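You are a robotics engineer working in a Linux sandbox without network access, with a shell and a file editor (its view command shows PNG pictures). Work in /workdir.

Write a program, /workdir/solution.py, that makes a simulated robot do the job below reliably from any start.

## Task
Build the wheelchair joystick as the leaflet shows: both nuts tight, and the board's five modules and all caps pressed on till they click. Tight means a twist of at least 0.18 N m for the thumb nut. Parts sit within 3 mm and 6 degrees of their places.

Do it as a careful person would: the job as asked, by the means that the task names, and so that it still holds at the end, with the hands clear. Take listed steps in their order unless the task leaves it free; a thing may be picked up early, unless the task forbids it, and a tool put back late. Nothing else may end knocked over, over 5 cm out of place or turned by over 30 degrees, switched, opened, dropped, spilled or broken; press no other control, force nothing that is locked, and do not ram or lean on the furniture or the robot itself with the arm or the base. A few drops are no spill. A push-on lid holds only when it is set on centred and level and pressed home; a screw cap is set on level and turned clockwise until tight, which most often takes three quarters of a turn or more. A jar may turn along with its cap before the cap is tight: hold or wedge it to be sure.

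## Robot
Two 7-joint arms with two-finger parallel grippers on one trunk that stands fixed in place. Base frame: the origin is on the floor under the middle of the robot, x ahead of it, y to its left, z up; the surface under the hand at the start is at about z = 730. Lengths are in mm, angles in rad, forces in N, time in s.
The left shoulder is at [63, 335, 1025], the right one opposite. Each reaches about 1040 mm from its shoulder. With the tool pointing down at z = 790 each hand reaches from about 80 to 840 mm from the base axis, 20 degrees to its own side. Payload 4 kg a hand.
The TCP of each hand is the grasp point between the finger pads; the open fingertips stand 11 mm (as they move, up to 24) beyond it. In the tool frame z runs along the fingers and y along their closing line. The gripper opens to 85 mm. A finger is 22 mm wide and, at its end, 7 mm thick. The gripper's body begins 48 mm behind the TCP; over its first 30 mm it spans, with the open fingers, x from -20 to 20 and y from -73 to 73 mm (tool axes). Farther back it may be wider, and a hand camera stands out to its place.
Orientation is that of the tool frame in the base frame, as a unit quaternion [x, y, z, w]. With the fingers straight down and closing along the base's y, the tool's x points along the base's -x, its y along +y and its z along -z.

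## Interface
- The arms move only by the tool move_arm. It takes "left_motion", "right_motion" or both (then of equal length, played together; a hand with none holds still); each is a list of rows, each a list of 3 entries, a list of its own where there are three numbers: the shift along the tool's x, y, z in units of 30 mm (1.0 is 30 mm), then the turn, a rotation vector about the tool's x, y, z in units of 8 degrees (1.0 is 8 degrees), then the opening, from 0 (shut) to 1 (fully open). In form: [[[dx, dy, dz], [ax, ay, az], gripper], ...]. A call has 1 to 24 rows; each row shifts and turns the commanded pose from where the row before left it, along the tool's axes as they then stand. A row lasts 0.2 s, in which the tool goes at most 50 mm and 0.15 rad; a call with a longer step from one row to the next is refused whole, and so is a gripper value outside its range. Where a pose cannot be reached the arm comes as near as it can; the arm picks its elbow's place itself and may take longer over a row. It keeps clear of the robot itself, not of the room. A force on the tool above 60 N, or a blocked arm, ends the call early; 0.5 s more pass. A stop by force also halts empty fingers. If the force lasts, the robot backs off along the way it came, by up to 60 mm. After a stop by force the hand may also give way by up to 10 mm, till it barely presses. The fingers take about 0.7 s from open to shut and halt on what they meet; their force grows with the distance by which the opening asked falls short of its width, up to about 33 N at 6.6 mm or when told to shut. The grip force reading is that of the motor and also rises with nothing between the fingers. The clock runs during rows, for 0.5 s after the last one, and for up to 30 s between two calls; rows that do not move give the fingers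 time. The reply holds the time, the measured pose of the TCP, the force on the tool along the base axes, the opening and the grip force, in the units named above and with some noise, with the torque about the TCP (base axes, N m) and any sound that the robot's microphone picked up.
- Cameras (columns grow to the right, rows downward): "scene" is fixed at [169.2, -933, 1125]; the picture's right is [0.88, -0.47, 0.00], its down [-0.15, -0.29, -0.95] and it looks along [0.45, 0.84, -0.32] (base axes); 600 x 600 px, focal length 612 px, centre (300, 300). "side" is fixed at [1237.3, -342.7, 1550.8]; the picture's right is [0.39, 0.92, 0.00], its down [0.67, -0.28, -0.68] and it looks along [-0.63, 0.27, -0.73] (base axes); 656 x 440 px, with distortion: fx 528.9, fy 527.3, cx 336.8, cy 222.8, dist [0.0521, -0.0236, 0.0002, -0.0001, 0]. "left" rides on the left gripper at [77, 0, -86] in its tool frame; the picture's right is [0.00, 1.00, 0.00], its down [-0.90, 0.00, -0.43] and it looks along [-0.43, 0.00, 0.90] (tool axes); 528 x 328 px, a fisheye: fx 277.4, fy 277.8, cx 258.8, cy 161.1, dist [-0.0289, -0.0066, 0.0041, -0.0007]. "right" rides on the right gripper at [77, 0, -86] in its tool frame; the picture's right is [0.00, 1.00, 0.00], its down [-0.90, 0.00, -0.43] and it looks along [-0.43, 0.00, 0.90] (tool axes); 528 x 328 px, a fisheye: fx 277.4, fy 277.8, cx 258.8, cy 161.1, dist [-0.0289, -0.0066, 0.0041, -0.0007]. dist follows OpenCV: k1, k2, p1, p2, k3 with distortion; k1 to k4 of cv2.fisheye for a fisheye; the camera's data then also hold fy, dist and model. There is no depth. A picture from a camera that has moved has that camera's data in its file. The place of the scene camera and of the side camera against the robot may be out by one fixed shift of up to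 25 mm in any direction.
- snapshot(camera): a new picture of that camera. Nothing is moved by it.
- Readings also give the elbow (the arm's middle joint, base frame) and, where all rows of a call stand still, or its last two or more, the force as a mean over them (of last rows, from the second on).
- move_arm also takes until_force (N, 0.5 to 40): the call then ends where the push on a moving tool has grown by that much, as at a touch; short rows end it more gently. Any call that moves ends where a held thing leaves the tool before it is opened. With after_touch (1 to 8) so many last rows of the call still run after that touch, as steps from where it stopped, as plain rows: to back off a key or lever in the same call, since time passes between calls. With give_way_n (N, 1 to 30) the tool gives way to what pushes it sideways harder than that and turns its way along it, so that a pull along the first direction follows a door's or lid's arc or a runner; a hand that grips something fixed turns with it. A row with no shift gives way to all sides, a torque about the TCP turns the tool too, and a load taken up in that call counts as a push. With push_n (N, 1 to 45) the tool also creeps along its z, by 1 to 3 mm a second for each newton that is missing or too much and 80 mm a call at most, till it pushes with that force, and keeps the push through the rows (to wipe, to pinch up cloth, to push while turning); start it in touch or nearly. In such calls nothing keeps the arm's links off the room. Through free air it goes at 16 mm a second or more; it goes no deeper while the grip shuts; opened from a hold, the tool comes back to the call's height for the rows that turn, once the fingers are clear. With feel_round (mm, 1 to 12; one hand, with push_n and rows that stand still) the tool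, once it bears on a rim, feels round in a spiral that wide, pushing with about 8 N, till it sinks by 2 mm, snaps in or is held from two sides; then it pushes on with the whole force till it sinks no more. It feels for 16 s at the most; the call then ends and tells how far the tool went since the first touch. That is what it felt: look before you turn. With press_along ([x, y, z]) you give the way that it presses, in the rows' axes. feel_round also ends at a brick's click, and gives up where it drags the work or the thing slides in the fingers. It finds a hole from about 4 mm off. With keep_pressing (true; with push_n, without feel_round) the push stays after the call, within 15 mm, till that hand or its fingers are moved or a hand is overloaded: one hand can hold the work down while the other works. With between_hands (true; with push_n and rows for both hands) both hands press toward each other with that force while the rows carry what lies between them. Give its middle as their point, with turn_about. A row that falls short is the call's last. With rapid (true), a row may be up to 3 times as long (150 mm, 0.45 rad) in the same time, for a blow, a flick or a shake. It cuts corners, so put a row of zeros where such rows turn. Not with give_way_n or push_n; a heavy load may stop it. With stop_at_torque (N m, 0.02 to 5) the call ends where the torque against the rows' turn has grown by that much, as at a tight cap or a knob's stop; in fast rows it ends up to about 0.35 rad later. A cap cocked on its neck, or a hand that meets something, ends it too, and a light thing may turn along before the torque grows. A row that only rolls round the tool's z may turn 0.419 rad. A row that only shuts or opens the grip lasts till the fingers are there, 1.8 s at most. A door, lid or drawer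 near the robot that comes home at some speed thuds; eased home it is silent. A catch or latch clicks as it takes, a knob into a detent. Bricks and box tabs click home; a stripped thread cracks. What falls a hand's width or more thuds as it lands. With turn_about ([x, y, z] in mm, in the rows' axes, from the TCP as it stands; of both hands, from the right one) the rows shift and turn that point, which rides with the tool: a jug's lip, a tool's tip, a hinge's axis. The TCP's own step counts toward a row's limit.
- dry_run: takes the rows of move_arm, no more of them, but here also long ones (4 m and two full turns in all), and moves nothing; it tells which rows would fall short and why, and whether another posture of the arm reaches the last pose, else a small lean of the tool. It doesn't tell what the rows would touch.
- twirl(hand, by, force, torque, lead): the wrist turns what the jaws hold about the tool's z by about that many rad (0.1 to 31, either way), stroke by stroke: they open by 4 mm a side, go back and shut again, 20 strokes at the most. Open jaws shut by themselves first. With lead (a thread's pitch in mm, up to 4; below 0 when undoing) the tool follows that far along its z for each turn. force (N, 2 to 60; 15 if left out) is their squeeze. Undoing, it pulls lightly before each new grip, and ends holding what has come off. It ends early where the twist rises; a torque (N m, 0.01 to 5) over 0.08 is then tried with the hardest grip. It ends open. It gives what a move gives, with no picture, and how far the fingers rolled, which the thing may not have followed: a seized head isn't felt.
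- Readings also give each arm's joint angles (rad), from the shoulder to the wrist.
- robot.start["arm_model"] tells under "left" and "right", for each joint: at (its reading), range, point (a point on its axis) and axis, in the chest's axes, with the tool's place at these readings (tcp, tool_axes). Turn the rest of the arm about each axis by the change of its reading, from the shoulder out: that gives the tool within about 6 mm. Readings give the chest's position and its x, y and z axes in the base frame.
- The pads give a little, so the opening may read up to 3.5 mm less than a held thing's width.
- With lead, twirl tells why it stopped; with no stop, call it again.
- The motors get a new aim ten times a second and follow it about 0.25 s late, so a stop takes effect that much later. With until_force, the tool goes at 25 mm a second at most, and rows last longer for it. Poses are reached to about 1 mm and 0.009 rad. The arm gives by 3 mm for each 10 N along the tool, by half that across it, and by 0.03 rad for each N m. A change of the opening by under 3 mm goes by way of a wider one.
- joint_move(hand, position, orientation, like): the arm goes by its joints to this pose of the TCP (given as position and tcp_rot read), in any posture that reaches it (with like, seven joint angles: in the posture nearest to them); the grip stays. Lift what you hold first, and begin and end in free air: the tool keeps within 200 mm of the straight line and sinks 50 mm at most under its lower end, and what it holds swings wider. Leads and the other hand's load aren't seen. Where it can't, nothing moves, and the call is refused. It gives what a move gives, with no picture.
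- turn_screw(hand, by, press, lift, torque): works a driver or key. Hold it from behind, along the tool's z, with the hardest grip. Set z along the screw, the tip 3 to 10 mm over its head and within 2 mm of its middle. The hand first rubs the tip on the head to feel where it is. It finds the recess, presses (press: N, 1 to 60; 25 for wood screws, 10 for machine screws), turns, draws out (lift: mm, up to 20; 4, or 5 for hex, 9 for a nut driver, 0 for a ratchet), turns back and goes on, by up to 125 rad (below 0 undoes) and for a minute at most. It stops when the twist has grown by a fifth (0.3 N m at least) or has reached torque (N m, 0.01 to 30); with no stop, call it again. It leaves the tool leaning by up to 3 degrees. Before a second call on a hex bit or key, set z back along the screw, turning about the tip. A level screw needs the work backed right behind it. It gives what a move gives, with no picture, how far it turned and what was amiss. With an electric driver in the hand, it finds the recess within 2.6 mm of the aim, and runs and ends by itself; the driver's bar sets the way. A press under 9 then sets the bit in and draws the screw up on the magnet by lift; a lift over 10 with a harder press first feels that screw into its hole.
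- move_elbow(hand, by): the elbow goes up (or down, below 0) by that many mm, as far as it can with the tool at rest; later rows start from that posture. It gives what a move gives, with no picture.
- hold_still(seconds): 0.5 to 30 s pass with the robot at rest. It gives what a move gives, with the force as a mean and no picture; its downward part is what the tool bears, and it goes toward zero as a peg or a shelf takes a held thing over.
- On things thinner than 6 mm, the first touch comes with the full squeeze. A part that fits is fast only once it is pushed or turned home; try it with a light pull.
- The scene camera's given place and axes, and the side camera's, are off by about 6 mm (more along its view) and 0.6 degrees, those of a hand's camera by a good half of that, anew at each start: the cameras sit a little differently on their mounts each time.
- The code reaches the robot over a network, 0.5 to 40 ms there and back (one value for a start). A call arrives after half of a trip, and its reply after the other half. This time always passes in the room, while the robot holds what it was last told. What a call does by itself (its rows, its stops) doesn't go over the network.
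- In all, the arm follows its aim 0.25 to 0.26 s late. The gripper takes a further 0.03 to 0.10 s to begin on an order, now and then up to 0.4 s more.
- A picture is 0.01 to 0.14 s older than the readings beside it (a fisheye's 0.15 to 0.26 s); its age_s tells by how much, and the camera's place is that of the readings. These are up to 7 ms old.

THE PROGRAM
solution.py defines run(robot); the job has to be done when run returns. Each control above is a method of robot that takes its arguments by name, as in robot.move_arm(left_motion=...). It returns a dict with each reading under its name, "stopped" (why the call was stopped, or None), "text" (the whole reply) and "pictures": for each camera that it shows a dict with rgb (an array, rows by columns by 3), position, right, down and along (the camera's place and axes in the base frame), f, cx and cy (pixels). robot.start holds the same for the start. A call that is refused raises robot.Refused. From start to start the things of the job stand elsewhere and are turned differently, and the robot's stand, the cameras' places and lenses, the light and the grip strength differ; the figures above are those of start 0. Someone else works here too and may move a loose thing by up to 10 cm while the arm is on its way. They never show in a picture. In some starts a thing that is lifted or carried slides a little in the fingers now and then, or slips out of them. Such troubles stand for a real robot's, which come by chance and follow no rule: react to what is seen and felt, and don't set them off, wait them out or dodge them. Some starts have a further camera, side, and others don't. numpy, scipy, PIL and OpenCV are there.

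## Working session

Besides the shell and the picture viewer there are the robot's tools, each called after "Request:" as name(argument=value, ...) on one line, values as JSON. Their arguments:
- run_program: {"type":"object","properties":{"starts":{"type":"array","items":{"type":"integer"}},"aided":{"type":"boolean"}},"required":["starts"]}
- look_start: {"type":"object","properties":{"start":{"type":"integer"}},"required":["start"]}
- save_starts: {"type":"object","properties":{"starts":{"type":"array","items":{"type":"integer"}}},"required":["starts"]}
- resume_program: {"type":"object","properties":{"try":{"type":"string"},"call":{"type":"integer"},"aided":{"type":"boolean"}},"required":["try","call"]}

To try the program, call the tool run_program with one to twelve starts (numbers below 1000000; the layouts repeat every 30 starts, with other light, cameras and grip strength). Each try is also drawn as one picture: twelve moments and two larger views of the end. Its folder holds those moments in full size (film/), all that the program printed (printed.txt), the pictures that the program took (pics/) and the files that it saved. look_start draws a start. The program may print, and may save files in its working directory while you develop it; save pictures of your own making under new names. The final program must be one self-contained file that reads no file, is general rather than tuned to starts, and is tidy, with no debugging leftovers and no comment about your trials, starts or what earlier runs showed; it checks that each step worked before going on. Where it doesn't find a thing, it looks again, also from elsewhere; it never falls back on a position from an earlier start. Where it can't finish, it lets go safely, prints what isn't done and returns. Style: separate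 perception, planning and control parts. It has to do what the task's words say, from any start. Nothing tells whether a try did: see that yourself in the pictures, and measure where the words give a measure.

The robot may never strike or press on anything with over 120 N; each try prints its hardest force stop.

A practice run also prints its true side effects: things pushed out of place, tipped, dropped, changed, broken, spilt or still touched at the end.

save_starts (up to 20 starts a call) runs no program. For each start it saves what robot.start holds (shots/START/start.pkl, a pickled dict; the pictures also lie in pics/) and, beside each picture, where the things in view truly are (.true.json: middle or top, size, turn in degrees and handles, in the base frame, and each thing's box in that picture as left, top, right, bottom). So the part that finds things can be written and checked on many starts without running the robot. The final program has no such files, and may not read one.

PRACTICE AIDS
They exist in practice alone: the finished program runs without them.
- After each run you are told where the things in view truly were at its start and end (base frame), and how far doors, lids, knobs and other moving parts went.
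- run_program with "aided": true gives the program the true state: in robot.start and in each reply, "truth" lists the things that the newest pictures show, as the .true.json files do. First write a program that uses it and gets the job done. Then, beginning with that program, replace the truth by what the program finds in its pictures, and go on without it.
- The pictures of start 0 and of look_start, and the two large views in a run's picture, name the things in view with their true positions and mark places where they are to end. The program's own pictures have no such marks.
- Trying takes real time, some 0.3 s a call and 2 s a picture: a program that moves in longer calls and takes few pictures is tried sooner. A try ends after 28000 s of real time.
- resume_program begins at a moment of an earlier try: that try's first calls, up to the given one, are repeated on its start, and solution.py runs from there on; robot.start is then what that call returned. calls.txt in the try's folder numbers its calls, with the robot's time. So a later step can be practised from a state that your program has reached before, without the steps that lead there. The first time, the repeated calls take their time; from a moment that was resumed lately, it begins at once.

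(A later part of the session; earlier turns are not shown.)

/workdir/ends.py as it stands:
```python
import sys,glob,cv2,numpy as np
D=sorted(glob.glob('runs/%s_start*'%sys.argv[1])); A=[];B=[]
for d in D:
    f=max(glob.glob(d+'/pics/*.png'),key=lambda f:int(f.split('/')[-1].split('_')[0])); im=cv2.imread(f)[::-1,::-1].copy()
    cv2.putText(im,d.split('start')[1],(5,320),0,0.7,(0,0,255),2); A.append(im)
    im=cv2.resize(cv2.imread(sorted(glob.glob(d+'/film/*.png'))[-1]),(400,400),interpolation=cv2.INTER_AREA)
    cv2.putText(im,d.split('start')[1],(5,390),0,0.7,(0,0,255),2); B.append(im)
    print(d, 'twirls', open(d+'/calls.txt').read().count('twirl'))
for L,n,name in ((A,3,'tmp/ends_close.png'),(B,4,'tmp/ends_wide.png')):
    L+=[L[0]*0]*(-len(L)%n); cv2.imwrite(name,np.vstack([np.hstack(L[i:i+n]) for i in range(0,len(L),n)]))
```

Request:
run_program(starts=[511,514,515,516,517,519,520,523,525,526,529,530])

```text
start 511: the program ran to its end; ended at 1028 s after 562 calls; force stops 0; side effects: none; picture: runs/030_start511/film.png
truly, at the start (base frame, mm): joystick base middle [614.0, -35.0, 760.0], turned -97.0 degrees; stick unit middle [529.0, 387.0, 777.0], turned 109.0 degrees; centring cone middle [726.0, -107.0, 736.0], turned 33.0 degrees; stick gaiter middle [469.0, -188.0, 745.0], turned 93.0 degrees; gaiter ring middle [565.0, -530.0, 735.0], turned -102.0 degrees; goalpost handle middle [719.0, -214.0, 748.0], turned -173.0 degrees; circuit board middle [477.0, 206.0, 748.0], turned -90.0 degrees; joystick cover middle [720.0, 170.0, 752.0], turned -92.0 degrees; handle cap middle [565.0, -429.0, 739.0], turned -89.0 degrees; plug-in fuse middle [431.0, 378.0, 739.0], turned 40.0 degrees; radio module middle [630.0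, 340.0, 740.0], turned -154.0 degrees; buzzer middle [878.0, 90.0, 738.0], turned 2.0 degrees; relay middle [733.0, 403.0, 739.0], turned -31.0 degrees; display middle [429.0, 335.0, 744.0], turned 180.0 degrees; thumb nut middle [654.0, -382.0, 737.0], turned -129.0 degrees; thumb nut middle [739.0, -33.0, 737.0], turned -157.0 degrees
truly, at the end (base frame, mm): joystick base middle [614.0, -35.0, 760.0], turned -99.0 degrees; stick unit middle [623.0, 20.0, 787.0], turned 81.0 degrees; centring cone middle [622.0, 20.0, 768.0], turned 38.0 degrees; stick gaiter middle [622.0, 19.0, 793.0], turned 83.0 degrees; gaiter ring middle [622.0, 19.0, 786.0], turned -37.0 degrees; goalpost handle middle [622.0, 21.0, 829.0], turned -99.0 degrees; circuit board middle [608.0, -67.0, 752.0], turned -99.0 degrees; joystick cover middle [613.0, -36.0, 762.0], turned -100.0 degrees; handle cap middle [623.0, 20.0, 832.0], turned -53.0 degrees; plug-in fuse middle [602.0, -102.0, 761.0], turned 80.0 degrees; radio module middle [599.0, -118.0, 762.0], turned -99.0 degrees; buzzer middle [605.0, -82.0, 759.0], turned -52.0 degrees; relay middle [609.0, -57.0, 761.0], turned -100.0 degrees; display middle [614.0, -31.0, 765.0], turned 80.0 degrees; thumb nut middle [597.0, -136.0, 785.0], turned -141.0 degrees; thumb nut middle [630.0, 66.0, 785.0], turned 122.0 degrees
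Fitted the stick unit.
Fitted the centring cone.
Fitted the circuit board.
Fitted the buzzer.
Fitted the fuse.
Fitted the radio module.
Fitted the display.
Fitted the relay.
Fitted the cover.
Fitted the first thumb nut.
Fitted the second thumb nut.
Fitted the blue cap.
Fitted the red cap.
Fitted the green cap.
Fitted the yellow cap.
Fitted the gaiter.
Fitted the gaiter ring.
Fitted the handle.
Fitted the handle cap.
The joystick is built.

start 514: the program ran to its end; ended at 1223 s after 699 calls; force stops 0; side effects: none; picture: runs/030_start514/film.png
truly, at the start (base frame, mm): joystick base middle [583.0, -76.0, 760.0], turned 59.0 degrees; stick unit middle [432.0, -78.0, 777.0], turned -35.0 degrees; centring cone middle [469.0, 268.0, 736.0], turned -170.0 degrees; stick gaiter middle [762.0, -279.0, 745.0], turned -91.0 degrees; gaiter ring middle [704.0, -360.0, 735.0], turned 61.0 degrees; goalpost handle middle [875.0, -297.0, 748.0], turned 120.0 degrees; circuit board middle [609.0, 273.0, 748.0], turned -77.0 degrees; joystick cover middle [842.0, 285.0, 752.0], turned 15.0 degrees; handle cap middle [753.0, 8.0, 739.0], turned -14.0 degrees; plug-in fuse middle [397.0, 166.0, 739.0], turned -18.0 degrees; radio module middle [614.0, 387.0, 740.0], turned 34.0 degrees; buzzer middle [563.0, 104.0, 738.0], turned 116.0 degrees; relay middle [613.0, 174.0, 739.0], turned -39.0 degrees; display middle [659.0, 395.0, 744.0], turned 125.0 degrees; thumb nut middle [439.0, -17.0, 737.0], turned 50.0 degrees; thumb nut middle [654.0, -240.0, 737.0], turned 26.0 degrees
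truly, at the end (base frame, mm): joystick base middle [584.0, -76.0, 760.0], turned 59.0 degrees; stick unit middle [555.0, -123.0, 787.0], turned -31.0 degrees; centring cone middle [556.0, -123.0, 768.0], turned 158.0 degrees; stick gaiter middle [556.0, -123.0, 793.0], turned -63.0 degrees; gaiter ring middle [557.0, -124.0, 786.0], turned 73.0 degrees; goalpost handle middle [555.0, -122.0, 829.0], turned 59.0 degrees; circuit board middle [600.0, -49.0, 752.0], turned 58.0 degrees; joystick cover middle [584.0, -75.0, 762.0], turned 59.0 degrees; handle cap middle [555.0, -123.0, 832.0], turned 105.0 degrees; plug-in fuse middle [619.0, -18.0, 761.0], turned -122.0 degrees; radio module middle [627.0, -5.0, 762.0], turned 59.0 degrees; buzzer middle [608.0, -36.0, 759.0], turned 99.0 degrees; relay middle [595.0, -57.0, 761.0], turned -122.0 degrees; display middle [581.0, -79.0, 765.0], turned 59.0 degrees; thumb nut middle [530.0, -163.0, 785.0], turned -58.0 degrees; thumb nut middle [637.0, 11.0, 785.0], turned 16.0 degrees
Fitted the stick unit.
Fitted the centring cone.
Setback: the circuit board slipped out of the fingers.
Fitted the circuit board.
Fitted the buzzer.
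Fitted the fuse.
Fitted the radio module.
Fitted the display.
Fitted the relay.
Setback: the cover has been moved.
Fitted the cover.
Fitted the first thumb nut.
Fitted the second thumb nut.
Fitted the blue cap.
Fitted the red cap.
Fitted the green cap.
Fitted the yellow cap.
Fitted the gaiter.
Fitted the gaiter ring.
Setback: the handle slipped out of the fingers.
Setback: the handle did not go onto its seat.
Fitted the handle.
Fitted the handle cap.
The joystick is built.

start 515: the program ran to its end; ended at 1029 s after 581 calls; force stops 0; side effects: none; picture: runs/030_start515/film.png
truly, at the start (base frame, mm): joystick base middle [503.0, 45.0, 760.0], turned -109.0 degrees; stick unit middle [392.0, 36.0, 777.0], turned 30.0 degrees; centring cone middle [632.0, -2.0, 736.0], turned -41.0 degrees; stick gaiter middle [661.0, -302.0, 745.0], turned 9.0 degrees; gaiter ring middle [576.0, -166.0, 735.0], turned 99.0 degrees; goalpost handle middle [571.0, -361.0, 748.0], turned -112.0 degrees; circuit board middle [523.0, 250.0, 748.0], turned -102.0 degrees; joystick cover middle [694.0, 273.0, 752.0], turned -89.0 degrees; handle cap middle [376.0, -243.0, 739.0], turned -107.0 degrees; plug-in fuse middle [541.0, 492.0, 739.0], turned 177.0 degrees; radio module middle [735.0, 87.0, 740.0], turned -99.0 degrees; buzzer middle [789.0, 280.0, 738.0], turned -32.0 degrees; relay middle [520.0, 401.0, 739.0], turned -50.0 degrees; display middle [411.0, 342.0, 744.0], turned 21.0 degrees; thumb nut middle [553.0, -256.0, 737.0], turned -118.0 degrees; thumb nut middle [744.0, -77.0, 737.0], turned -78.0 degrees
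truly, at the end (base frame, mm): joystick base middle [502.0, 42.0, 760.0], turned -111.0 degrees; stick unit middle [520.0, 94.0, 787.0], turned 69.0 degrees; centring cone middle [520.0, 93.0, 768.0], turned -32.0 degrees; stick gaiter middle [520.0, 94.0, 793.0], turned 50.0 degrees; gaiter ring middle [519.0, 94.0, 786.0], turned 111.0 degrees; goalpost handle middle [520.0, 95.0, 829.0], turned -110.0 degrees; circuit board middle [490.0, 12.0, 752.0], turned -111.0 degrees; joystick cover middle [500.0, 42.0, 762.0], turned -111.0 degrees; handle cap middle [520.0, 94.0, 832.0], turned -83.0 degrees; plug-in fuse middle [477.0, -21.0, 761.0], turned 70.0 degrees; radio module middle [472.0, -36.0, 762.0], turned -110.0 degrees; buzzer middle [485.0, -2.0, 759.0], turned 172.0 degrees; relay middle [493.0, 22.0, 761.0], turned -110.0 degrees; display middle [503.0, 46.0, 765.0], turned 69.0 degrees; thumb nut middle [537.0, 138.0, 785.0], turned -99.0 degrees; thumb nut middle [466.0, -53.0, 785.0], turned 163.0 degrees
Fitted the stick unit.
Fitted the centring cone.
Fitted the circuit board.
Fitted the buzzer.
Fitted the fuse.
Fitted the radio module.
Fitted the display.
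Fitted the relay.
Fitted the cover.
Fitted the first thumb nut.
Setback: the second thumb nut slipped out of the fingers.
Fitted the second thumb nut.
Fitted the blue cap.
Fitted the red cap.
Fitted the green cap.
Fitted the yellow cap.
Fitted the gaiter.
Fitted the gaiter ring.
Fitted the handle.
Fitted the handle cap.
The joystick is built.

start 516: the program ran to its end; ended at 988 s after 561 calls; force stops 0; side effects: none; picture: runs/030_start516/film.png
truly, at the start (base frame, mm): joystick base middle [515.0, -170.0, 760.0], turned -82.0 degrees; stick unit middle [459.0, 226.0, 777.0], turned 12.0 degrees; centring cone middle [396.0, -119.0, 736.0], turned 6.0 degrees; stick gaiter middle [408.0, -274.0, 745.0], turned -173.0 degrees; gaiter ring middle [400.0, -182.0, 735.0], turned -99.0 degrees; goalpost handle middle [475.0, -468.0, 748.0], turned 87.0 degrees; circuit board middle [516.0, 81.0, 748.0], turned -82.0 degrees; joystick cover middle [657.0, 137.0, 752.0], turned -87.0 degrees; handle cap middle [550.0, -335.0, 739.0], turned 5.0 degrees; plug-in fuse middle [376.0, -47.0, 739.0], turned 67.0 degrees; radio module middle [453.0, 278.0, 740.0], turned -94.0 degrees; buzzer middle [566.0, 255.0, 738.0], turned -70.0 degrees; relay middle [746.0, 162.0, 739.0], turned -114.0 degrees; display middle [399.0, 24.0, 744.0], turned 67.0 degrees; thumb nut middle [669.0, -628.0, 737.0], turned 97.0 degrees; thumb nut middle [633.0, -263.0, 737.0], turned 37.0 degrees
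truly, at the end (base frame, mm): joystick base middle [511.0, -172.0, 760.0], turned -83.0 degrees; stick unit middle [505.0, -117.0, 787.0], turned -83.0 degrees; centring cone middle [505.0, -118.0, 768.0], turned 13.0 degrees; stick gaiter middle [505.0, -117.0, 793.0], turned -151.0 degrees; gaiter ring middle [504.0, -117.0, 786.0], turned -138.0 degrees; goalpost handle middle [505.0, -117.0, 829.0], turned 97.0 degrees; circuit board middle [515.0, -204.0, 752.0], turned -83.0 degrees; joystick cover middle [511.0, -173.0, 762.0], turned -83.0 degrees; handle cap middle [505.0, -117.0, 832.0], turned 56.0 degrees; plug-in fuse middle [519.0, -239.0, 761.0], turned 97.0 degrees; buzzer middle [517.0, -219.0, 759.0], turned -123.0 degrees; relay middle [514.0, -194.0, 761.0], turned -83.0 degrees; display middle [511.0, -168.0, 765.0], turned 97.0 degrees; thumb nut middle [523.0, -273.0, 785.0], turned 92.0 degrees; thumb nut middle [499.0, -70.0, 785.0], turned 31.0 degrees; key cap middle [500.0, -210.0, 786.0], turned 6.0 degrees
Fitted the stick unit.
Fitted the centring cone.
Fitted the circuit board.
Fitted the buzzer.
Fitted the fuse.
Fitted the radio module.
Fitted the display.
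Fitted the relay.
Fitted the cover.
Fitted the first thumb nut.
Fitted the second thumb nut.
Fitted the blue cap.
Fitted the red cap.
Fitted the green cap.
Fitted the yellow cap.
Fitted the gaiter.
Fitted the gaiter ring.
Fitted the handle.
Fitted the handle cap.
The joystick is built.

start 517: the program ran to its end; ended at 1203 s after 657 calls; force stops 0; side effects: none; picture: runs/030_start517/film.png
truly, at the start (base frame, mm): joystick base middle [618.0, -103.0, 760.0], turned -79.0 degrees; stick unit middle [508.0, 18.0, 777.0], turned -1.0 degrees; centring cone middle [498.0, 88.0, 736.0], turned -177.0 degrees; stick gaiter middle [690.0, -413.0, 745.0], turned -133.0 degrees; gaiter ring middle [688.0, -307.0, 735.0], turned 141.0 degrees; goalpost handle middle [464.0, -465.0, 748.0], turned -86.0 degrees; circuit board middle [564.0, 249.0, 748.0], turned -62.0 degrees; joystick cover middle [690.0, 186.0, 752.0], turned 92.0 degrees; handle cap middle [590.0, -293.0, 739.0], turned -131.0 degrees; plug-in fuse middle [473.0, 363.0, 739.0], turned 13.0 degrees; radio module middle [904.0, 215.0, 740.0], turned -46.0 degrees; buzzer middle [436.0, 250.0, 738.0], turned -155.0 degrees; relay middle [432.0, 88.0, 739.0], turned 100.0 degrees; display middle [692.0, 448.0, 744.0], turned 127.0 degrees; thumb nut middle [732.0, -58.0, 737.0], turned 128.0 degrees; thumb nut middle [735.0, -155.0, 737.0], turned -142.0 degrees
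truly, at the end (base frame, mm): joystick base middle [619.0, -104.0, 760.0], turned -80.0 degrees; stick unit middle [610.0, -49.0, 787.0], turned 10.0 degrees; centring cone middle [610.0, -49.0, 768.0], turned 162.0 degrees; stick gaiter middle [610.0, -50.0, 793.0], turned -124.0 degrees; gaiter ring middle [611.0, -50.0, 786.0], turned 151.0 degrees; goalpost handle middle [610.0, -49.0, 829.0], turned -81.0 degrees; circuit board middle [624.0, -135.0, 752.0], turned -80.0 degrees; joystick cover middle [620.0, -105.0, 762.0], turned -80.0 degrees; handle cap middle [610.0, -49.0, 832.0], turned -106.0 degrees; plug-in fuse middle [631.0, -170.0, 761.0], turned 100.0 degrees; radio module middle [633.0, -185.0, 762.0], turned -80.0 degrees; buzzer middle [627.0, -149.0, 759.0], turned 170.0 degrees; relay middle [623.0, -125.0, 761.0], turned 100.0 degrees; display middle [618.0, -99.0, 765.0], turned 100.0 degrees; thumb nut middle [636.0, -204.0, 785.0], turned 76.0 degrees; thumb nut middle [601.0, -3.0, 785.0], turned -176.0 degrees
Fitted the stick unit.
Fitted the centring cone.
Fitted the circuit board.
Fitted the buzzer.
Fitted the fuse.
Fitted the radio module.
Fitted the display.
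Fitted the relay.
Fitted the cover.
Fitted the first thumb nut.
Fitted the second thumb nut.
Fitted the blue cap.
Fitted the red cap.
Fitted the green cap.
Setback: the yellow cap shifted in the fingers.
Fitted the yellow cap.
Fitted the gaiter.
Fitted the gaiter ring.
Fitted the handle.
Fitted the handle cap.
The joystick is built.

start 519: the program ran to its end; ended at 1073 s after 612 calls; force stops 0; side effects: none; picture: runs/030_start519/film.png
truly, at the start (base frame, mm): joystick base middle [450.0, 65.0, 760.0], turned 124.0 degrees; stick unit middle [312.0, 72.0, 777.0], turned 59.0 degrees; centring cone middle [607.0, 34.0, 736.0], turned -77.0 degrees; stick gaiter middle [543.0, -102.0, 745.0], turned 92.0 degrees; gaiter ring middle [464.0, -405.0, 735.0], turned -86.0 degrees; goalpost handle middle [620.0, -174.0, 748.0], turned 34.0 degrees; circuit board middle [392.0, 374.0, 748.0], turned -68.0 degrees; joystick cover middle [743.0, 373.0, 752.0], turned -176.0 degrees; handle cap middle [409.0, -116.0, 739.0], turned 90.0 degrees; plug-in fuse middle [466.0, 520.0, 739.0], turned 56.0 degrees; radio module middle [363.0, 206.0, 740.0], turned 112.0 degrees; buzzer middle [305.0, 306.0, 738.0], turned 21.0 degrees; relay middle [385.0, 247.0, 739.0], turned -138.0 degrees; display middle [437.0, 242.0, 744.0], turned -39.0 degrees; thumb nut middle [680.0, 99.0, 737.0], turned -58.0 degrees; thumb nut middle [629.0, 105.0, 737.0], turned 161.0 degrees
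truly, at the end (base frame, mm): joystick base middle [449.0, 65.0, 760.0], turned 123.0 degrees; stick unit middle [480.0, 21.0, 787.0], turned 33.0 degrees; centring cone middle [480.0, 21.0, 769.0], turned -75.0 degrees; stick gaiter middle [481.0, 21.0, 793.0], turned 111.0 degrees; gaiter ring middle [480.0, 20.0, 786.0], turned -27.0 degrees; goalpost handle middle [480.0, 21.0, 829.0], turned 123.0 degrees; circuit board middle [432.0, 92.0, 752.0], turned 123.0 degrees; joystick cover middle [450.0, 65.0, 762.0], turned 123.0 degrees; handle cap middle [481.0, 21.0, 833.0], turned 102.0 degrees; plug-in fuse middle [413.0, 122.0, 761.0], turned -58.0 degrees; radio module middle [405.0, 135.0, 762.0], turned -58.0 degrees; buzzer middle [424.0, 105.0, 759.0], turned -7.0 degrees; relay middle [438.0, 84.0, 761.0], turned 122.0 degrees; display middle [452.0, 62.0, 765.0], turned -57.0 degrees; thumb nut middle [505.0, -20.0, 785.0], turned 53.0 degrees; thumb nut middle [394.0, 151.0, 785.0], turned 112.0 degrees
Fitted the stick unit.
Fitted the centring cone.
Fitted the circuit board.
Fitted the buzzer.
Fitted the fuse.
Fitted the radio module.
Fitted the display.
Fitted the relay.
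Fitted the cover.
Fitted the first thumb nut.
Fitted the second thumb nut.
Fitted the blue cap.
Fitted the red cap.
Fitted the green cap.
Fitted the yellow cap.
Fitted the gaiter.
Setback: the gaiter ring slipped out of the fingers.
Fitted the gaiter ring.
Setback: the handle has been moved.
Setback: the handle slipped out of the fingers.
Fitted the handle.
Fitted the handle cap.
The joystick is built.

start 520: the program ran to its end; ended at 1053 s after 575 calls; force stops 0; side effects: none; picture: runs/030_start520/film.png
truly, at the start (base frame, mm): joystick base middle [583.0, 61.0, 760.0], turned 95.0 degrees; stick unit middle [454.0, 199.0, 777.0], turned -25.0 degrees; centring cone middle [443.0, 372.0, 736.0], turned 21.0 degrees; stick gaiter middle [588.0, -207.0, 745.0], turned -89.0 degrees; gaiter ring middle [702.0, -208.0, 735.0], turned -111.0 degrees; goalpost handle middle [683.0, -308.0, 748.0], turned 179.0 degrees; circuit board middle [629.0, 291.0, 748.0], turned -102.0 degrees; joystick cover middle [733.0, 360.0, 752.0], turned -93.0 degrees; handle cap middle [740.0, -40.0, 739.0], turned -93.0 degrees; plug-in fuse middle [477.0, 456.0, 739.0], turned 30.0 degrees; radio module middle [503.0, 119.0, 740.0], turned -169.0 degrees; buzzer middle [559.0, 367.0, 738.0], turned -87.0 degrees; relay middle [479.0, 284.0, 739.0], turned -52.0 degrees; display middle [525.0, 417.0, 744.0], turned -88.0 degrees; thumb nut middle [706.0, 168.0, 737.0], turned -167.0 degrees; thumb nut middle [508.0, 72.0, 737.0], turned 146.0 degrees
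truly, at the end (base frame, mm): joystick base middle [582.0, 63.0, 760.0], turned 94.0 degrees; stick unit middle [585.0, 8.0, 787.0], turned 4.0 degrees; centring cone middle [585.0, 9.0, 768.0], turned -17.0 degrees; stick gaiter middle [585.0, 8.0, 793.0], turned -115.0 degrees; gaiter ring middle [584.0, 7.0, 786.0], turned -107.0 degrees; goalpost handle middle [585.0, 9.0, 829.0], turned -87.0 degrees; circuit board middle [580.0, 95.0, 752.0], turned 94.0 degrees; joystick cover middle [581.0, 62.0, 762.0], turned 94.0 degrees; handle cap middle [585.0, 8.0, 832.0], turned -29.0 degrees; plug-in fuse middle [578.0, 131.0, 761.0], turned -86.0 degrees; radio module middle [577.0, 146.0, 762.0], turned -86.0 degrees; buzzer middle [579.0, 110.0, 759.0], turned -113.0 degrees; relay middle [580.0, 85.0, 761.0], turned -87.0 degrees; display middle [582.0, 59.0, 765.0], turned -87.0 degrees; thumb nut middle [589.0, -39.0, 785.0], turned 136.0 degrees; thumb nut middle [576.0, 164.0, 785.0], turned 151.0 degrees
Fitted the stick unit.
Fitted the centring cone.
Fitted the circuit board.
Fitted the buzzer.
Fitted the fuse.
Fitted the radio module.
Fitted the display.
Fitted the relay.
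Fitted the cover.
Fitted the first thumb nut.
Fitted the second thumb nut.
Fitted the blue cap.
Fitted the red cap.
Fitted the green cap.
Fitted the yellow cap.
Fitted the gaiter.
Fitted the gaiter ring.
Fitted the handle.
Fitted the handle cap.
The joystick is built.

start 523: the program ran to its end; ended at 1062 s after 612 calls; force stops 0; side effects: none; picture: runs/030_start523/film.png
truly, at the start (base frame, mm): joystick base middle [492.0, 12.0, 760.0], turned -82.0 degrees; stick unit middle [408.0, 242.0, 777.0], turned 139.0 degrees; centring cone middle [645.0, 202.0, 736.0], turned -170.0 degrees; stick gaiter middle [590.0, -124.0, 745.0], turned 14.0 degrees; gaiter ring middle [389.0, -33.0, 735.0], turned -117.0 degrees; goalpost handle middle [516.0, -307.0, 748.0], turned -99.0 degrees; circuit board middle [400.0, 359.0, 748.0], turned -60.0 degrees; joystick cover middle [616.0, 361.0, 752.0], turned -81.0 degrees; handle cap middle [406.0, -161.0, 739.0], turned 47.0 degrees; plug-in fuse middle [583.0, 209.0, 739.0], turned 109.0 degrees; radio module middle [509.0, 431.0, 740.0], turned -41.0 degrees; buzzer middle [482.0, 480.0, 738.0], turned -42.0 degrees; relay middle [344.0, 221.0, 739.0], turned -147.0 degrees; display middle [367.0, 499.0, 744.0], turned 83.0 degrees; thumb nut middle [589.0, -205.0, 737.0], turned 100.0 degrees; thumb nut middle [639.0, -222.0, 737.0], turned 83.0 degrees
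truly, at the end (base frame, mm): joystick base middle [491.0, 12.0, 760.0], turned -83.0 degrees; stick unit middle [484.0, 66.0, 787.0], turned 97.0 degrees; centring cone middle [484.0, 66.0, 768.0], turned 168.0 degrees; stick gaiter middle [484.0, 67.0, 793.0], turned 37.0 degrees; gaiter ring middle [483.0, 67.0, 786.0], turned -110.0 degrees; goalpost handle middle [485.0, 67.0, 829.0], turned 97.0 degrees; circuit board middle [495.0, -19.0, 752.0], turned -83.0 degrees; joystick cover middle [490.0, 12.0, 762.0], turned -83.0 degrees; handle cap middle [484.0, 66.0, 832.0], turned 69.0 degrees; plug-in fuse middle [500.0, -55.0, 761.0], turned 95.0 degrees; radio module middle [502.0, -70.0, 762.0], turned -83.0 degrees; buzzer middle [497.0, -34.0, 759.0], turned -110.0 degrees; relay middle [494.0, -9.0, 761.0], turned 97.0 degrees; display middle [491.0, 16.0, 765.0], turned -83.0 degrees; thumb nut middle [478.0, 113.0, 785.0], turned 111.0 degrees; thumb nut middle [503.0, -90.0, 785.0], turned 56.0 degrees
Fitted the stick unit.
Fitted the centring cone.
Fitted the circuit board.
Fitted the buzzer.
Fitted the fuse.
Fitted the radio module.
Fitted the display.
Fitted the relay.
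Fitted the cover.
Fitted the first thumb nut.
Fitted the second thumb nut.
Fitted the blue cap.
Fitted the red cap.
Fitted the green cap.
Fitted the yellow cap.
Fitted the gaiter.
Fitted the gaiter ring.
Setback: the handle did not go onto its seat.
Fitted the handle.
Fitted the handle cap.
The joystick is built.

start 525: the program ran to its end; ended at 1153 s after 642 calls; force stops 0; side effects: none; picture: runs/030_start525/film.png
truly, at the start (base frame, mm): joystick base middle [563.0, -78.0, 760.0], turned 10.0 degrees; stick unit middle [352.0, -9.0, 777.0], turned 177.0 degrees; centring cone middle [417.0, 290.0, 736.0], turned 166.0 degrees; stick gaiter middle [469.0, -594.0, 745.0], turned 20.0 degrees; gaiter ring middle [528.0, -290.0, 735.0], turned 3.0 degrees; goalpost handle middle [488.0, -206.0, 748.0], turned 119.0 degrees; circuit board middle [518.0, 168.0, 748.0], turned -78.0 degrees; joystick cover middle [629.0, 156.0, 752.0], turned -100.0 degrees; handle cap middle [770.0, -402.0, 739.0], turned -164.0 degrees; plug-in fuse middle [397.0, 55.0, 739.0], turned 0.0 degrees; radio module middle [367.0, 328.0, 740.0], turned 137.0 degrees; buzzer middle [459.0, 13.0, 738.0], turned -71.0 degrees; relay middle [427.0, 124.0, 739.0], turned -70.0 degrees; display middle [390.0, 193.0, 744.0], turned 92.0 degrees; thumb nut middle [595.0, -212.0, 737.0], turned -17.0 degrees; thumb nut middle [358.0, -181.0, 737.0], turned 94.0 degrees
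truly, at the end (base frame, mm): joystick base middle [560.0, -77.0, 760.0], turned 7.0 degrees; stick unit middle [505.0, -84.0, 787.0], turned 97.0 degrees; centring cone middle [505.0, -85.0, 768.0], turned 127.0 degrees; stick gaiter middle [505.0, -84.0, 793.0], turned 88.0 degrees; gaiter ring middle [506.0, -83.0, 786.0], turned 24.0 degrees; goalpost handle middle [506.0, -85.0, 829.0], turned -174.0 degrees; circuit board middle [593.0, -74.0, 752.0], turned 6.0 degrees; joystick cover middle [559.0, -78.0, 762.0], turned 6.0 degrees; handle cap middle [505.0, -84.0, 832.0], turned -113.0 degrees; plug-in fuse middle [628.0, -70.0, 761.0], turned 6.0 degrees; radio module middle [644.0, -68.0, 762.0], turned 7.0 degrees; buzzer middle [608.0, -72.0, 759.0], turned -94.0 degrees; relay middle [583.0, -75.0, 761.0], turned -174.0 degrees; display middle [557.0, -78.0, 765.0], turned 6.0 degrees; thumb nut middle [459.0, -89.0, 785.0], turned -26.0 degrees; thumb nut middle [662.0, -66.0, 785.0], turned 75.0 degrees
Setback: the stick unit slipped out of the fingers.
Setback: the stick unit did not go onto its seat.
Fitted the stick unit.
Fitted the centring cone.
Fitted the circuit board.
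Fitted the buzzer.
Fitted the fuse.
Fitted the radio module.
Fitted the display.
Fitted the relay.
Setback: the cover has been moved.
Fitted the cover.
Fitted the first thumb nut.
Fitted the second thumb nut.
Fitted the blue cap.
Fitted the red cap.
Fitted the green cap.
Fitted the yellow cap.
Fitted the gaiter.
Fitted the gaiter ring.
Fitted the handle.
Fitted the handle cap.
The joystick is built.

start 526: the program ran to its end; ended at 1008 s after 560 calls; force stops 0; side effects: none; picture: runs/030_start526/film.png
truly, at the start (base frame, mm): joystick base middle [422.0, -101.0, 760.0], turned 172.0 degrees; stick unit middle [326.0, 302.0, 777.0], turned 100.0 degrees; centring cone middle [383.0, 99.0, 736.0], turned 20.0 degrees; stick gaiter middle [590.0, 74.0, 745.0], turned -50.0 degrees; gaiter ring middle [654.0, -245.0, 735.0], turned 163.0 degrees; goalpost handle middle [482.0, -342.0, 748.0], turned -54.0 degrees; circuit board middle [429.0, 311.0, 748.0], turned -91.0 degrees; joystick cover middle [561.0, 300.0, 752.0], turned 78.0 degrees; handle cap middle [266.0, -243.0, 739.0], turned -166.0 degrees; plug-in fuse middle [454.0, 18.0, 739.0], turned -116.0 degrees; radio module middle [341.0, 119.0, 740.0], turned 101.0 degrees; buzzer middle [417.0, 462.0, 738.0], turned 140.0 degrees; relay middle [358.0, 154.0, 739.0], turned -178.0 degrees; display middle [526.0, 140.0, 744.0], turned 92.0 degrees; thumb nut middle [413.0, -7.0, 737.0], turned -175.0 degrees; thumb nut middle [636.0, -388.0, 737.0], turned -113.0 degrees
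truly, at the end (base frame, mm): joystick base middle [424.0, -102.0, 760.0], turned 171.0 degrees; stick unit middle [478.0, -111.0, 787.0], turned 81.0 degrees; centring cone middle [477.0, -111.0, 768.0], turned 11.0 degrees; stick gaiter middle [477.0, -111.0, 793.0], turned -60.0 degrees; gaiter ring middle [478.0, -111.0, 786.0], turned -175.0 degrees; goalpost handle middle [478.0, -112.0, 829.0], turned -9.0 degrees; circuit board middle [393.0, -97.0, 752.0], turned 171.0 degrees; joystick cover middle [425.0, -103.0, 762.0], turned 171.0 degrees; handle cap middle [478.0, -111.0, 832.0], turned 50.0 degrees; plug-in fuse middle [357.0, -91.0, 761.0], turned 171.0 degrees; radio module middle [342.0, -89.0, 762.0], turned -9.0 degrees; buzzer middle [378.0, -95.0, 759.0], turned 71.0 degrees; relay middle [403.0, -99.0, 761.0], turned 170.0 degrees; display middle [428.0, -103.0, 765.0], turned -9.0 degrees; thumb nut middle [525.0, -118.0, 785.0], turned 115.0 degrees; thumb nut middle [323.0, -86.0, 785.0], turned -87.0 degrees
Fitted the stick unit.
Fitted the centring cone.
Fitted the circuit board.
Fitted the buzzer.
Fitted the fuse.
Setback: the radio module slipped out of the fingers.
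Fitted the radio module.
Fitted the display.
Fitted the relay.
Fitted the cover.
Fitted the first thumb nut.
Fitted the second thumb nut.
Fitted the blue cap.
Fitted the red cap.
Fitted the green cap.
Fitted the yellow cap.
Fitted the gaiter.
Fitted the gaiter ring.
Fitted the handle.
Fitted the handle cap.
The joystick is built.

start 529: the program ran to its end; ended at 987 s after 567 calls; force stops 0; side effects: none; picture: runs/030_start529/film.png
truly, at the start (base frame, mm): joystick base middle [466.0, 79.0, 760.0], turned 6.0 degrees; stick unit middle [459.0, 175.0, 777.0], turned 158.0 degrees; centring cone middle [277.0, 7.0, 736.0], turned 64.0 degrees; stick gaiter middle [349.0, -196.0, 745.0], turned -108.0 degrees; gaiter ring middle [561.0, -43.0, 735.0], turned -148.0 degrees; goalpost handle middle [311.0, -312.0, 748.0], turned -80.0 degrees; circuit board middle [340.0, 304.0, 748.0], turned -81.0 degrees; joystick cover middle [562.0, 264.0, 752.0], turned -87.0 degrees; handle cap middle [553.0, -481.0, 739.0], turned -159.0 degrees; plug-in fuse middle [408.0, 255.0, 739.0], turned -111.0 degrees; radio module middle [584.0, 421.0, 740.0], turned 163.0 degrees; buzzer middle [249.0, 339.0, 738.0], turned 145.0 degrees; relay middle [260.0, 258.0, 739.0], turned -24.0 degrees; display middle [360.0, 432.0, 744.0], turned 139.0 degrees; thumb nut middle [428.0, -321.0, 737.0], turned -85.0 degrees; thumb nut middle [330.0, -104.0, 737.0], turned -165.0 degrees
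truly, at the end (base frame, mm): joystick base middle [463.0, 79.0, 760.0], turned 5.0 degrees; stick unit middle [408.0, 74.0, 787.0], turned -175.0 degrees; centring cone middle [408.0, 73.0, 768.0], turned 77.0 degrees; stick gaiter middle [409.0, 73.0, 793.0], turned -88.0 degrees; gaiter ring middle [408.0, 74.0, 786.0], turned -112.0 degrees; goalpost handle middle [408.0, 73.0, 829.0], turned 5.0 degrees; circuit board middle [495.0, 82.0, 752.0], turned 5.0 degrees; joystick cover middle [463.0, 80.0, 762.0], turned 5.0 degrees; handle cap middle [408.0, 74.0, 832.0], turned -94.0 degrees; plug-in fuse middle [531.0, 85.0, 761.0], turned -176.0 degrees; radio module middle [546.0, 87.0, 762.0], turned -175.0 degrees; buzzer middle [510.0, 83.0, 759.0], turned -105.0 degrees; relay middle [485.0, 81.0, 761.0], turned 5.0 degrees; display middle [459.0, 79.0, 765.0], turned 5.0 degrees; thumb nut middle [565.0, 89.0, 785.0], turned -71.0 degrees; thumb nut middle [362.0, 70.0, 785.0], turned 171.0 degrees
Fitted the stick unit.
Setback: the centring cone is not between the fingers.
Setback: the centring cone has been moved.
Fitted the centring cone.
Fitted the circuit board.
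Fitted the buzzer.
Fitted the fuse.
Fitted the radio module.
Fitted the display.
Fitted the relay.
Fitted the cover.
Fitted the first thumb nut.
Fitted the second thumb nut.
Fitted the blue cap.
Fitted the red cap.
Fitted the green cap.
Fitted the yellow cap.
Fitted the gaiter.
Fitted the gaiter ring.
Fitted the handle.
Fitted the handle cap.
The joystick is built.

start 530: the program ran to its end; ended at 963 s after 540 calls; force stops 0; side effects: none; picture: runs/030_start530/film.png
truly, at the start (base frame, mm): joystick base middle [414.0, -137.0, 760.0], turned 26.0 degrees; stick unit middle [455.0, 91.0, 777.0], turned 116.0 degrees; centring cone middle [296.0, 3.0, 736.0], turned -169.0 degrees; stick gaiter middle [543.0, -290.0, 745.0], turned -99.0 degrees; gaiter ring middle [653.0, -335.0, 735.0], turned 7.0 degrees; goalpost handle middle [617.0, -496.0, 748.0], turned 40.0 degrees; circuit board middle [347.0, 115.0, 748.0], turned -105.0 degrees; joystick cover middle [570.0, 170.0, 752.0], turned -92.0 degrees; handle cap middle [428.0, -311.0, 739.0], turned 163.0 degrees; plug-in fuse middle [278.0, 87.0, 739.0], turned -166.0 degrees; radio module middle [665.0, 287.0, 740.0], turned -112.0 degrees; buzzer middle [418.0, 203.0, 738.0], turned -107.0 degrees; relay middle [277.0, 245.0, 739.0], turned -6.0 degrees; display middle [483.0, 227.0, 744.0], turned 73.0 degrees; thumb nut middle [584.0, -144.0, 737.0], turned 154.0 degrees; thumb nut middle [262.0, -318.0, 737.0], turned -31.0 degrees
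truly, at the end (base frame, mm): joystick base middle [413.0, -137.0, 760.0], turned 24.0 degrees; stick unit middle [363.0, -159.0, 787.0], turned 114.0 degrees; centring cone middle [363.0, -159.0, 768.0], turned 170.0 degrees; stick gaiter middle [362.0, -160.0, 793.0], turned -75.0 degrees; gaiter ring middle [363.0, -160.0, 786.0], turned 31.0 degrees; goalpost handle middle [362.0, -159.0, 829.0], turned 24.0 degrees; circuit board middle [442.0, -124.0, 752.0], turned 24.0 degrees; joystick cover middle [413.0, -137.0, 762.0], turned 23.0 degrees; handle cap middle [363.0, -159.0, 832.0], turned -173.0 degrees; plug-in fuse middle [475.0, -110.0, 761.0], turned -156.0 degrees; radio module middle [490.0, -104.0, 762.0], turned -157.0 degrees; buzzer middle [456.0, -118.0, 759.0], turned -144.0 degrees; relay middle [433.0, -129.0, 761.0], turned 25.0 degrees; display middle [410.0, -139.0, 765.0], turned 24.0 degrees; thumb nut middle [506.0, -96.0, 785.0], turned 148.0 degrees; thumb nut middle [319.0, -179.0, 785.0], turned -135.0 degrees
Fitted the stick unit.
Fitted the centring cone.
Fitted the circuit board.
Fitted the buzzer.
Fitted the fuse.
Fitted the radio module.
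Fitted the display.
Fitted the relay.
Fitted the cover.
Fitted the first thumb nut.
Fitted the second thumb nut.
Fitted the blue cap.
Fitted the red cap.
Fitted the green cap.
Fitted the yellow cap.
Fitted the gaiter.
Fitted the gaiter ring.
Fitted the handle.
Fitted the handle cap.
The joystick is built.
```

```bash
cd /workdir && export OMP_NUM_THREADS=1 OPENBLAS_NUM_THREADS=1; python3 ends.py 030 >/dev/null; cmp solution.py runs/030_start511/solution.py && echo same; grep -H Setback runs/030_start*/printed.txt | sed 's/runs.030_start//; s/.printed.txt//'
```

```text
same
514:Setback: the circuit board slipped out of the fingers.
514:Setback: the cover has been moved.
514:Setback: the handle slipped out of the fingers.
514:Setback: the handle did not go onto its seat.
515:Setback: the second thumb nut slipped out of the fingers.
517:Setback: the yellow cap shifted in the fingers.
519:Setback: the gaiter ring slipped out of the fingers.
519:Setback: the handle has been moved.
519:Setback: the handle slipped out of the fingers.
523:Setback: the handle did not go onto its seat.
525:Setback: the stick unit slipped out of the fingers.
525:Setback: the stick unit did not go onto its seat.
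525:Setback: the cover has been moved.
526:Setback: the radio module slipped out of the fingers.
529:Setback: the centring cone is not between the fingers.
529:Setback: the centring cone has been moved.
```

View /workdir/tmp/ends_close.png

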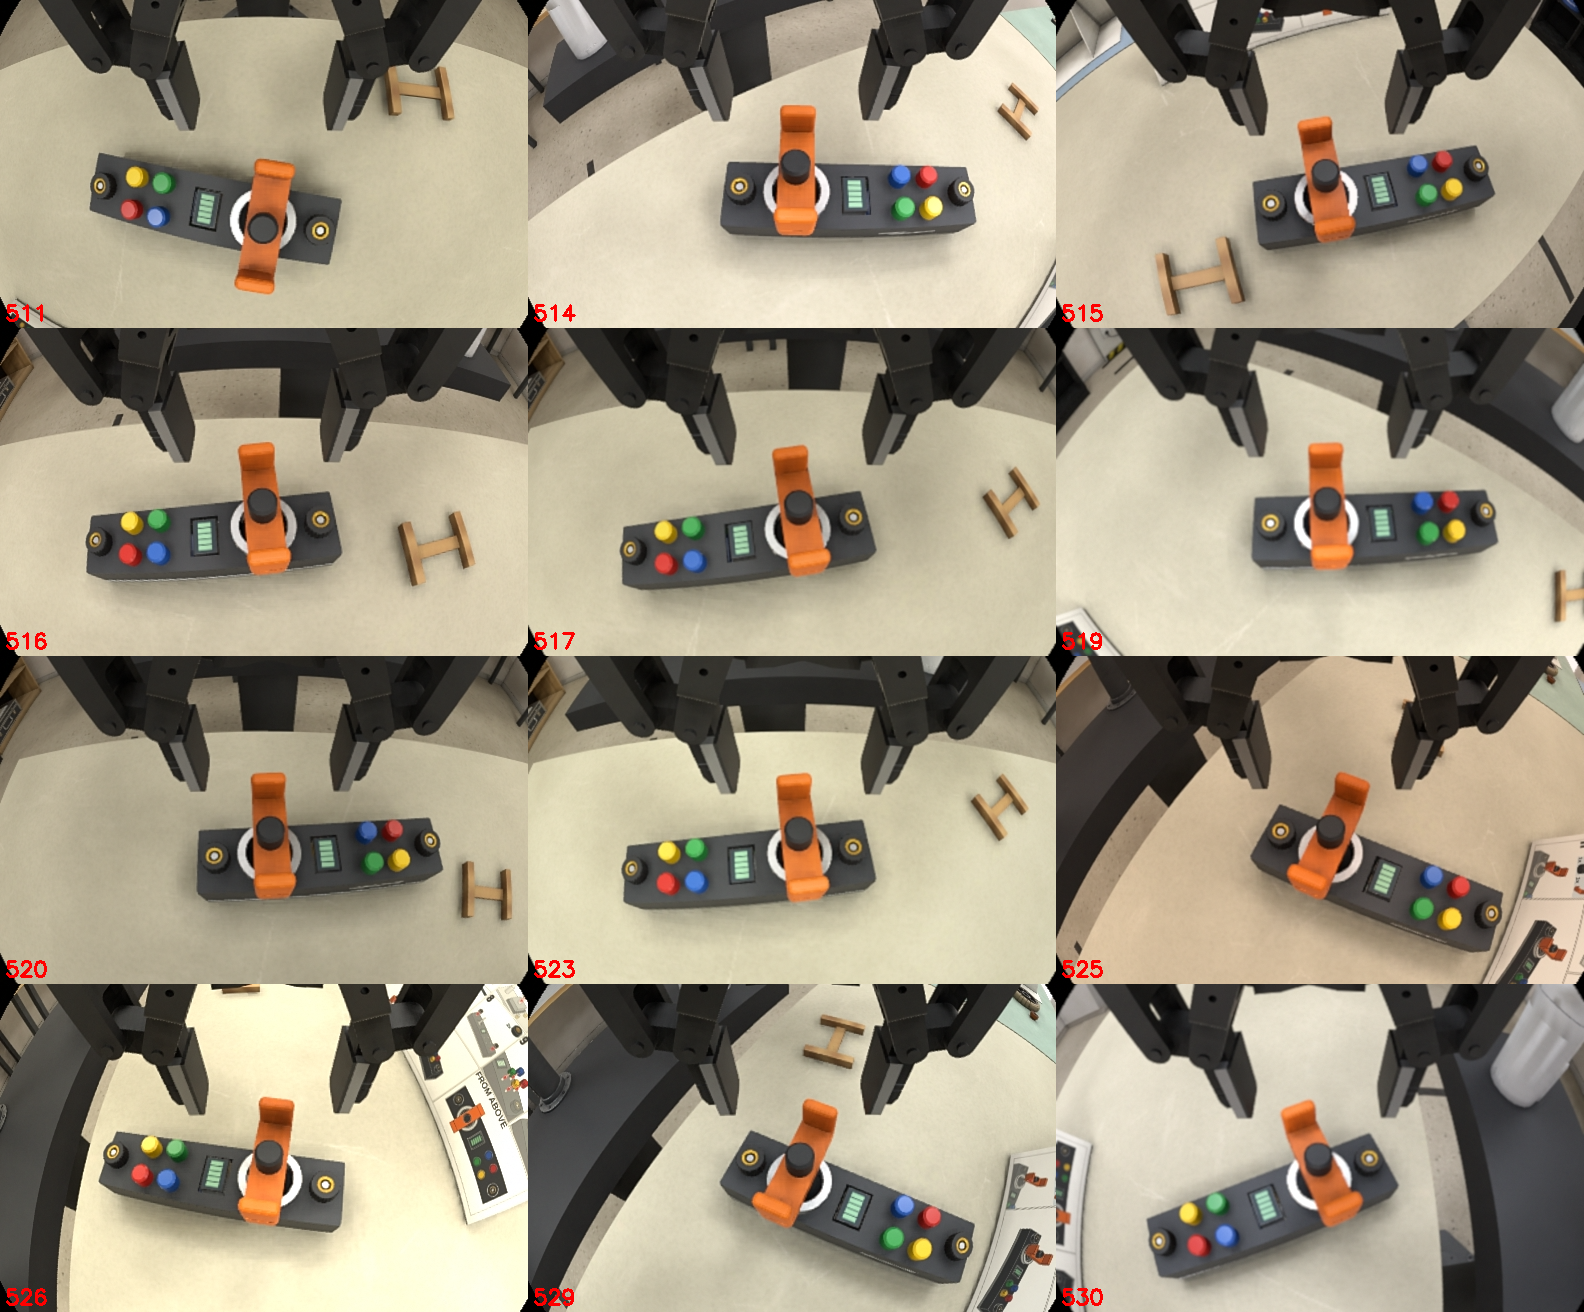

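View /workdir/tmp/ends_wide.png

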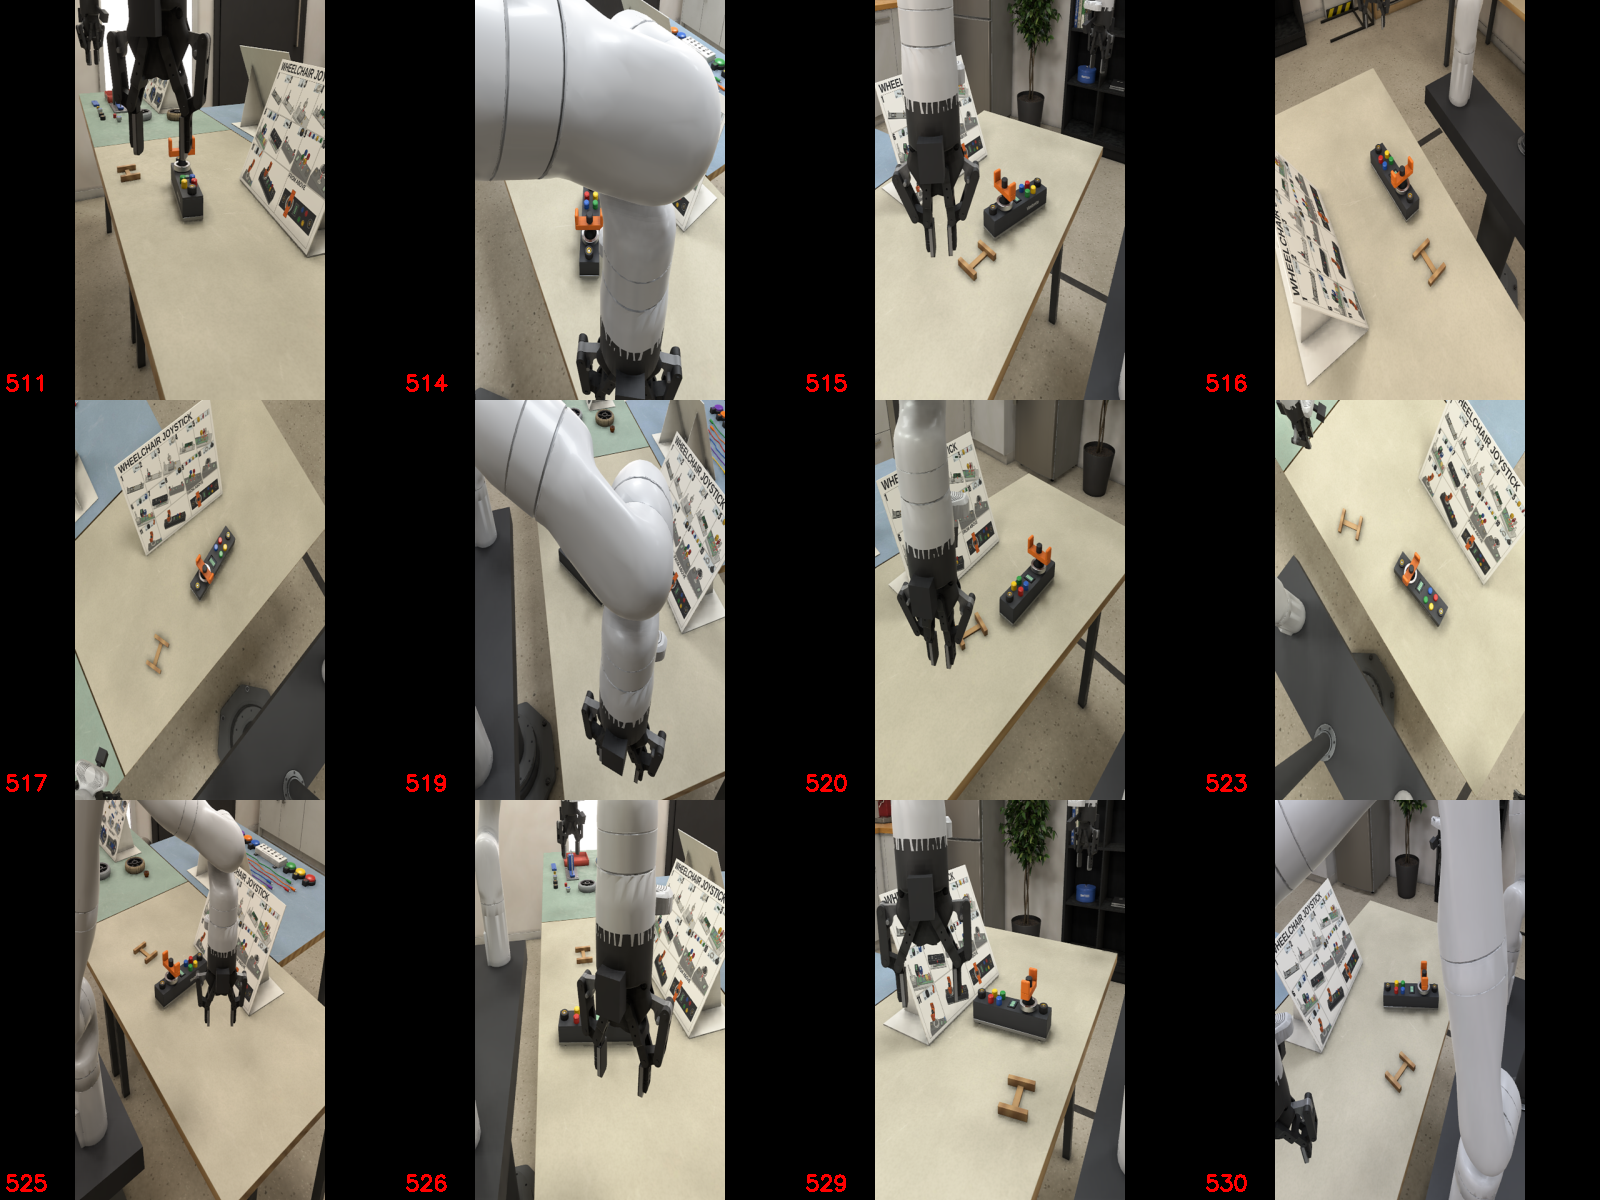

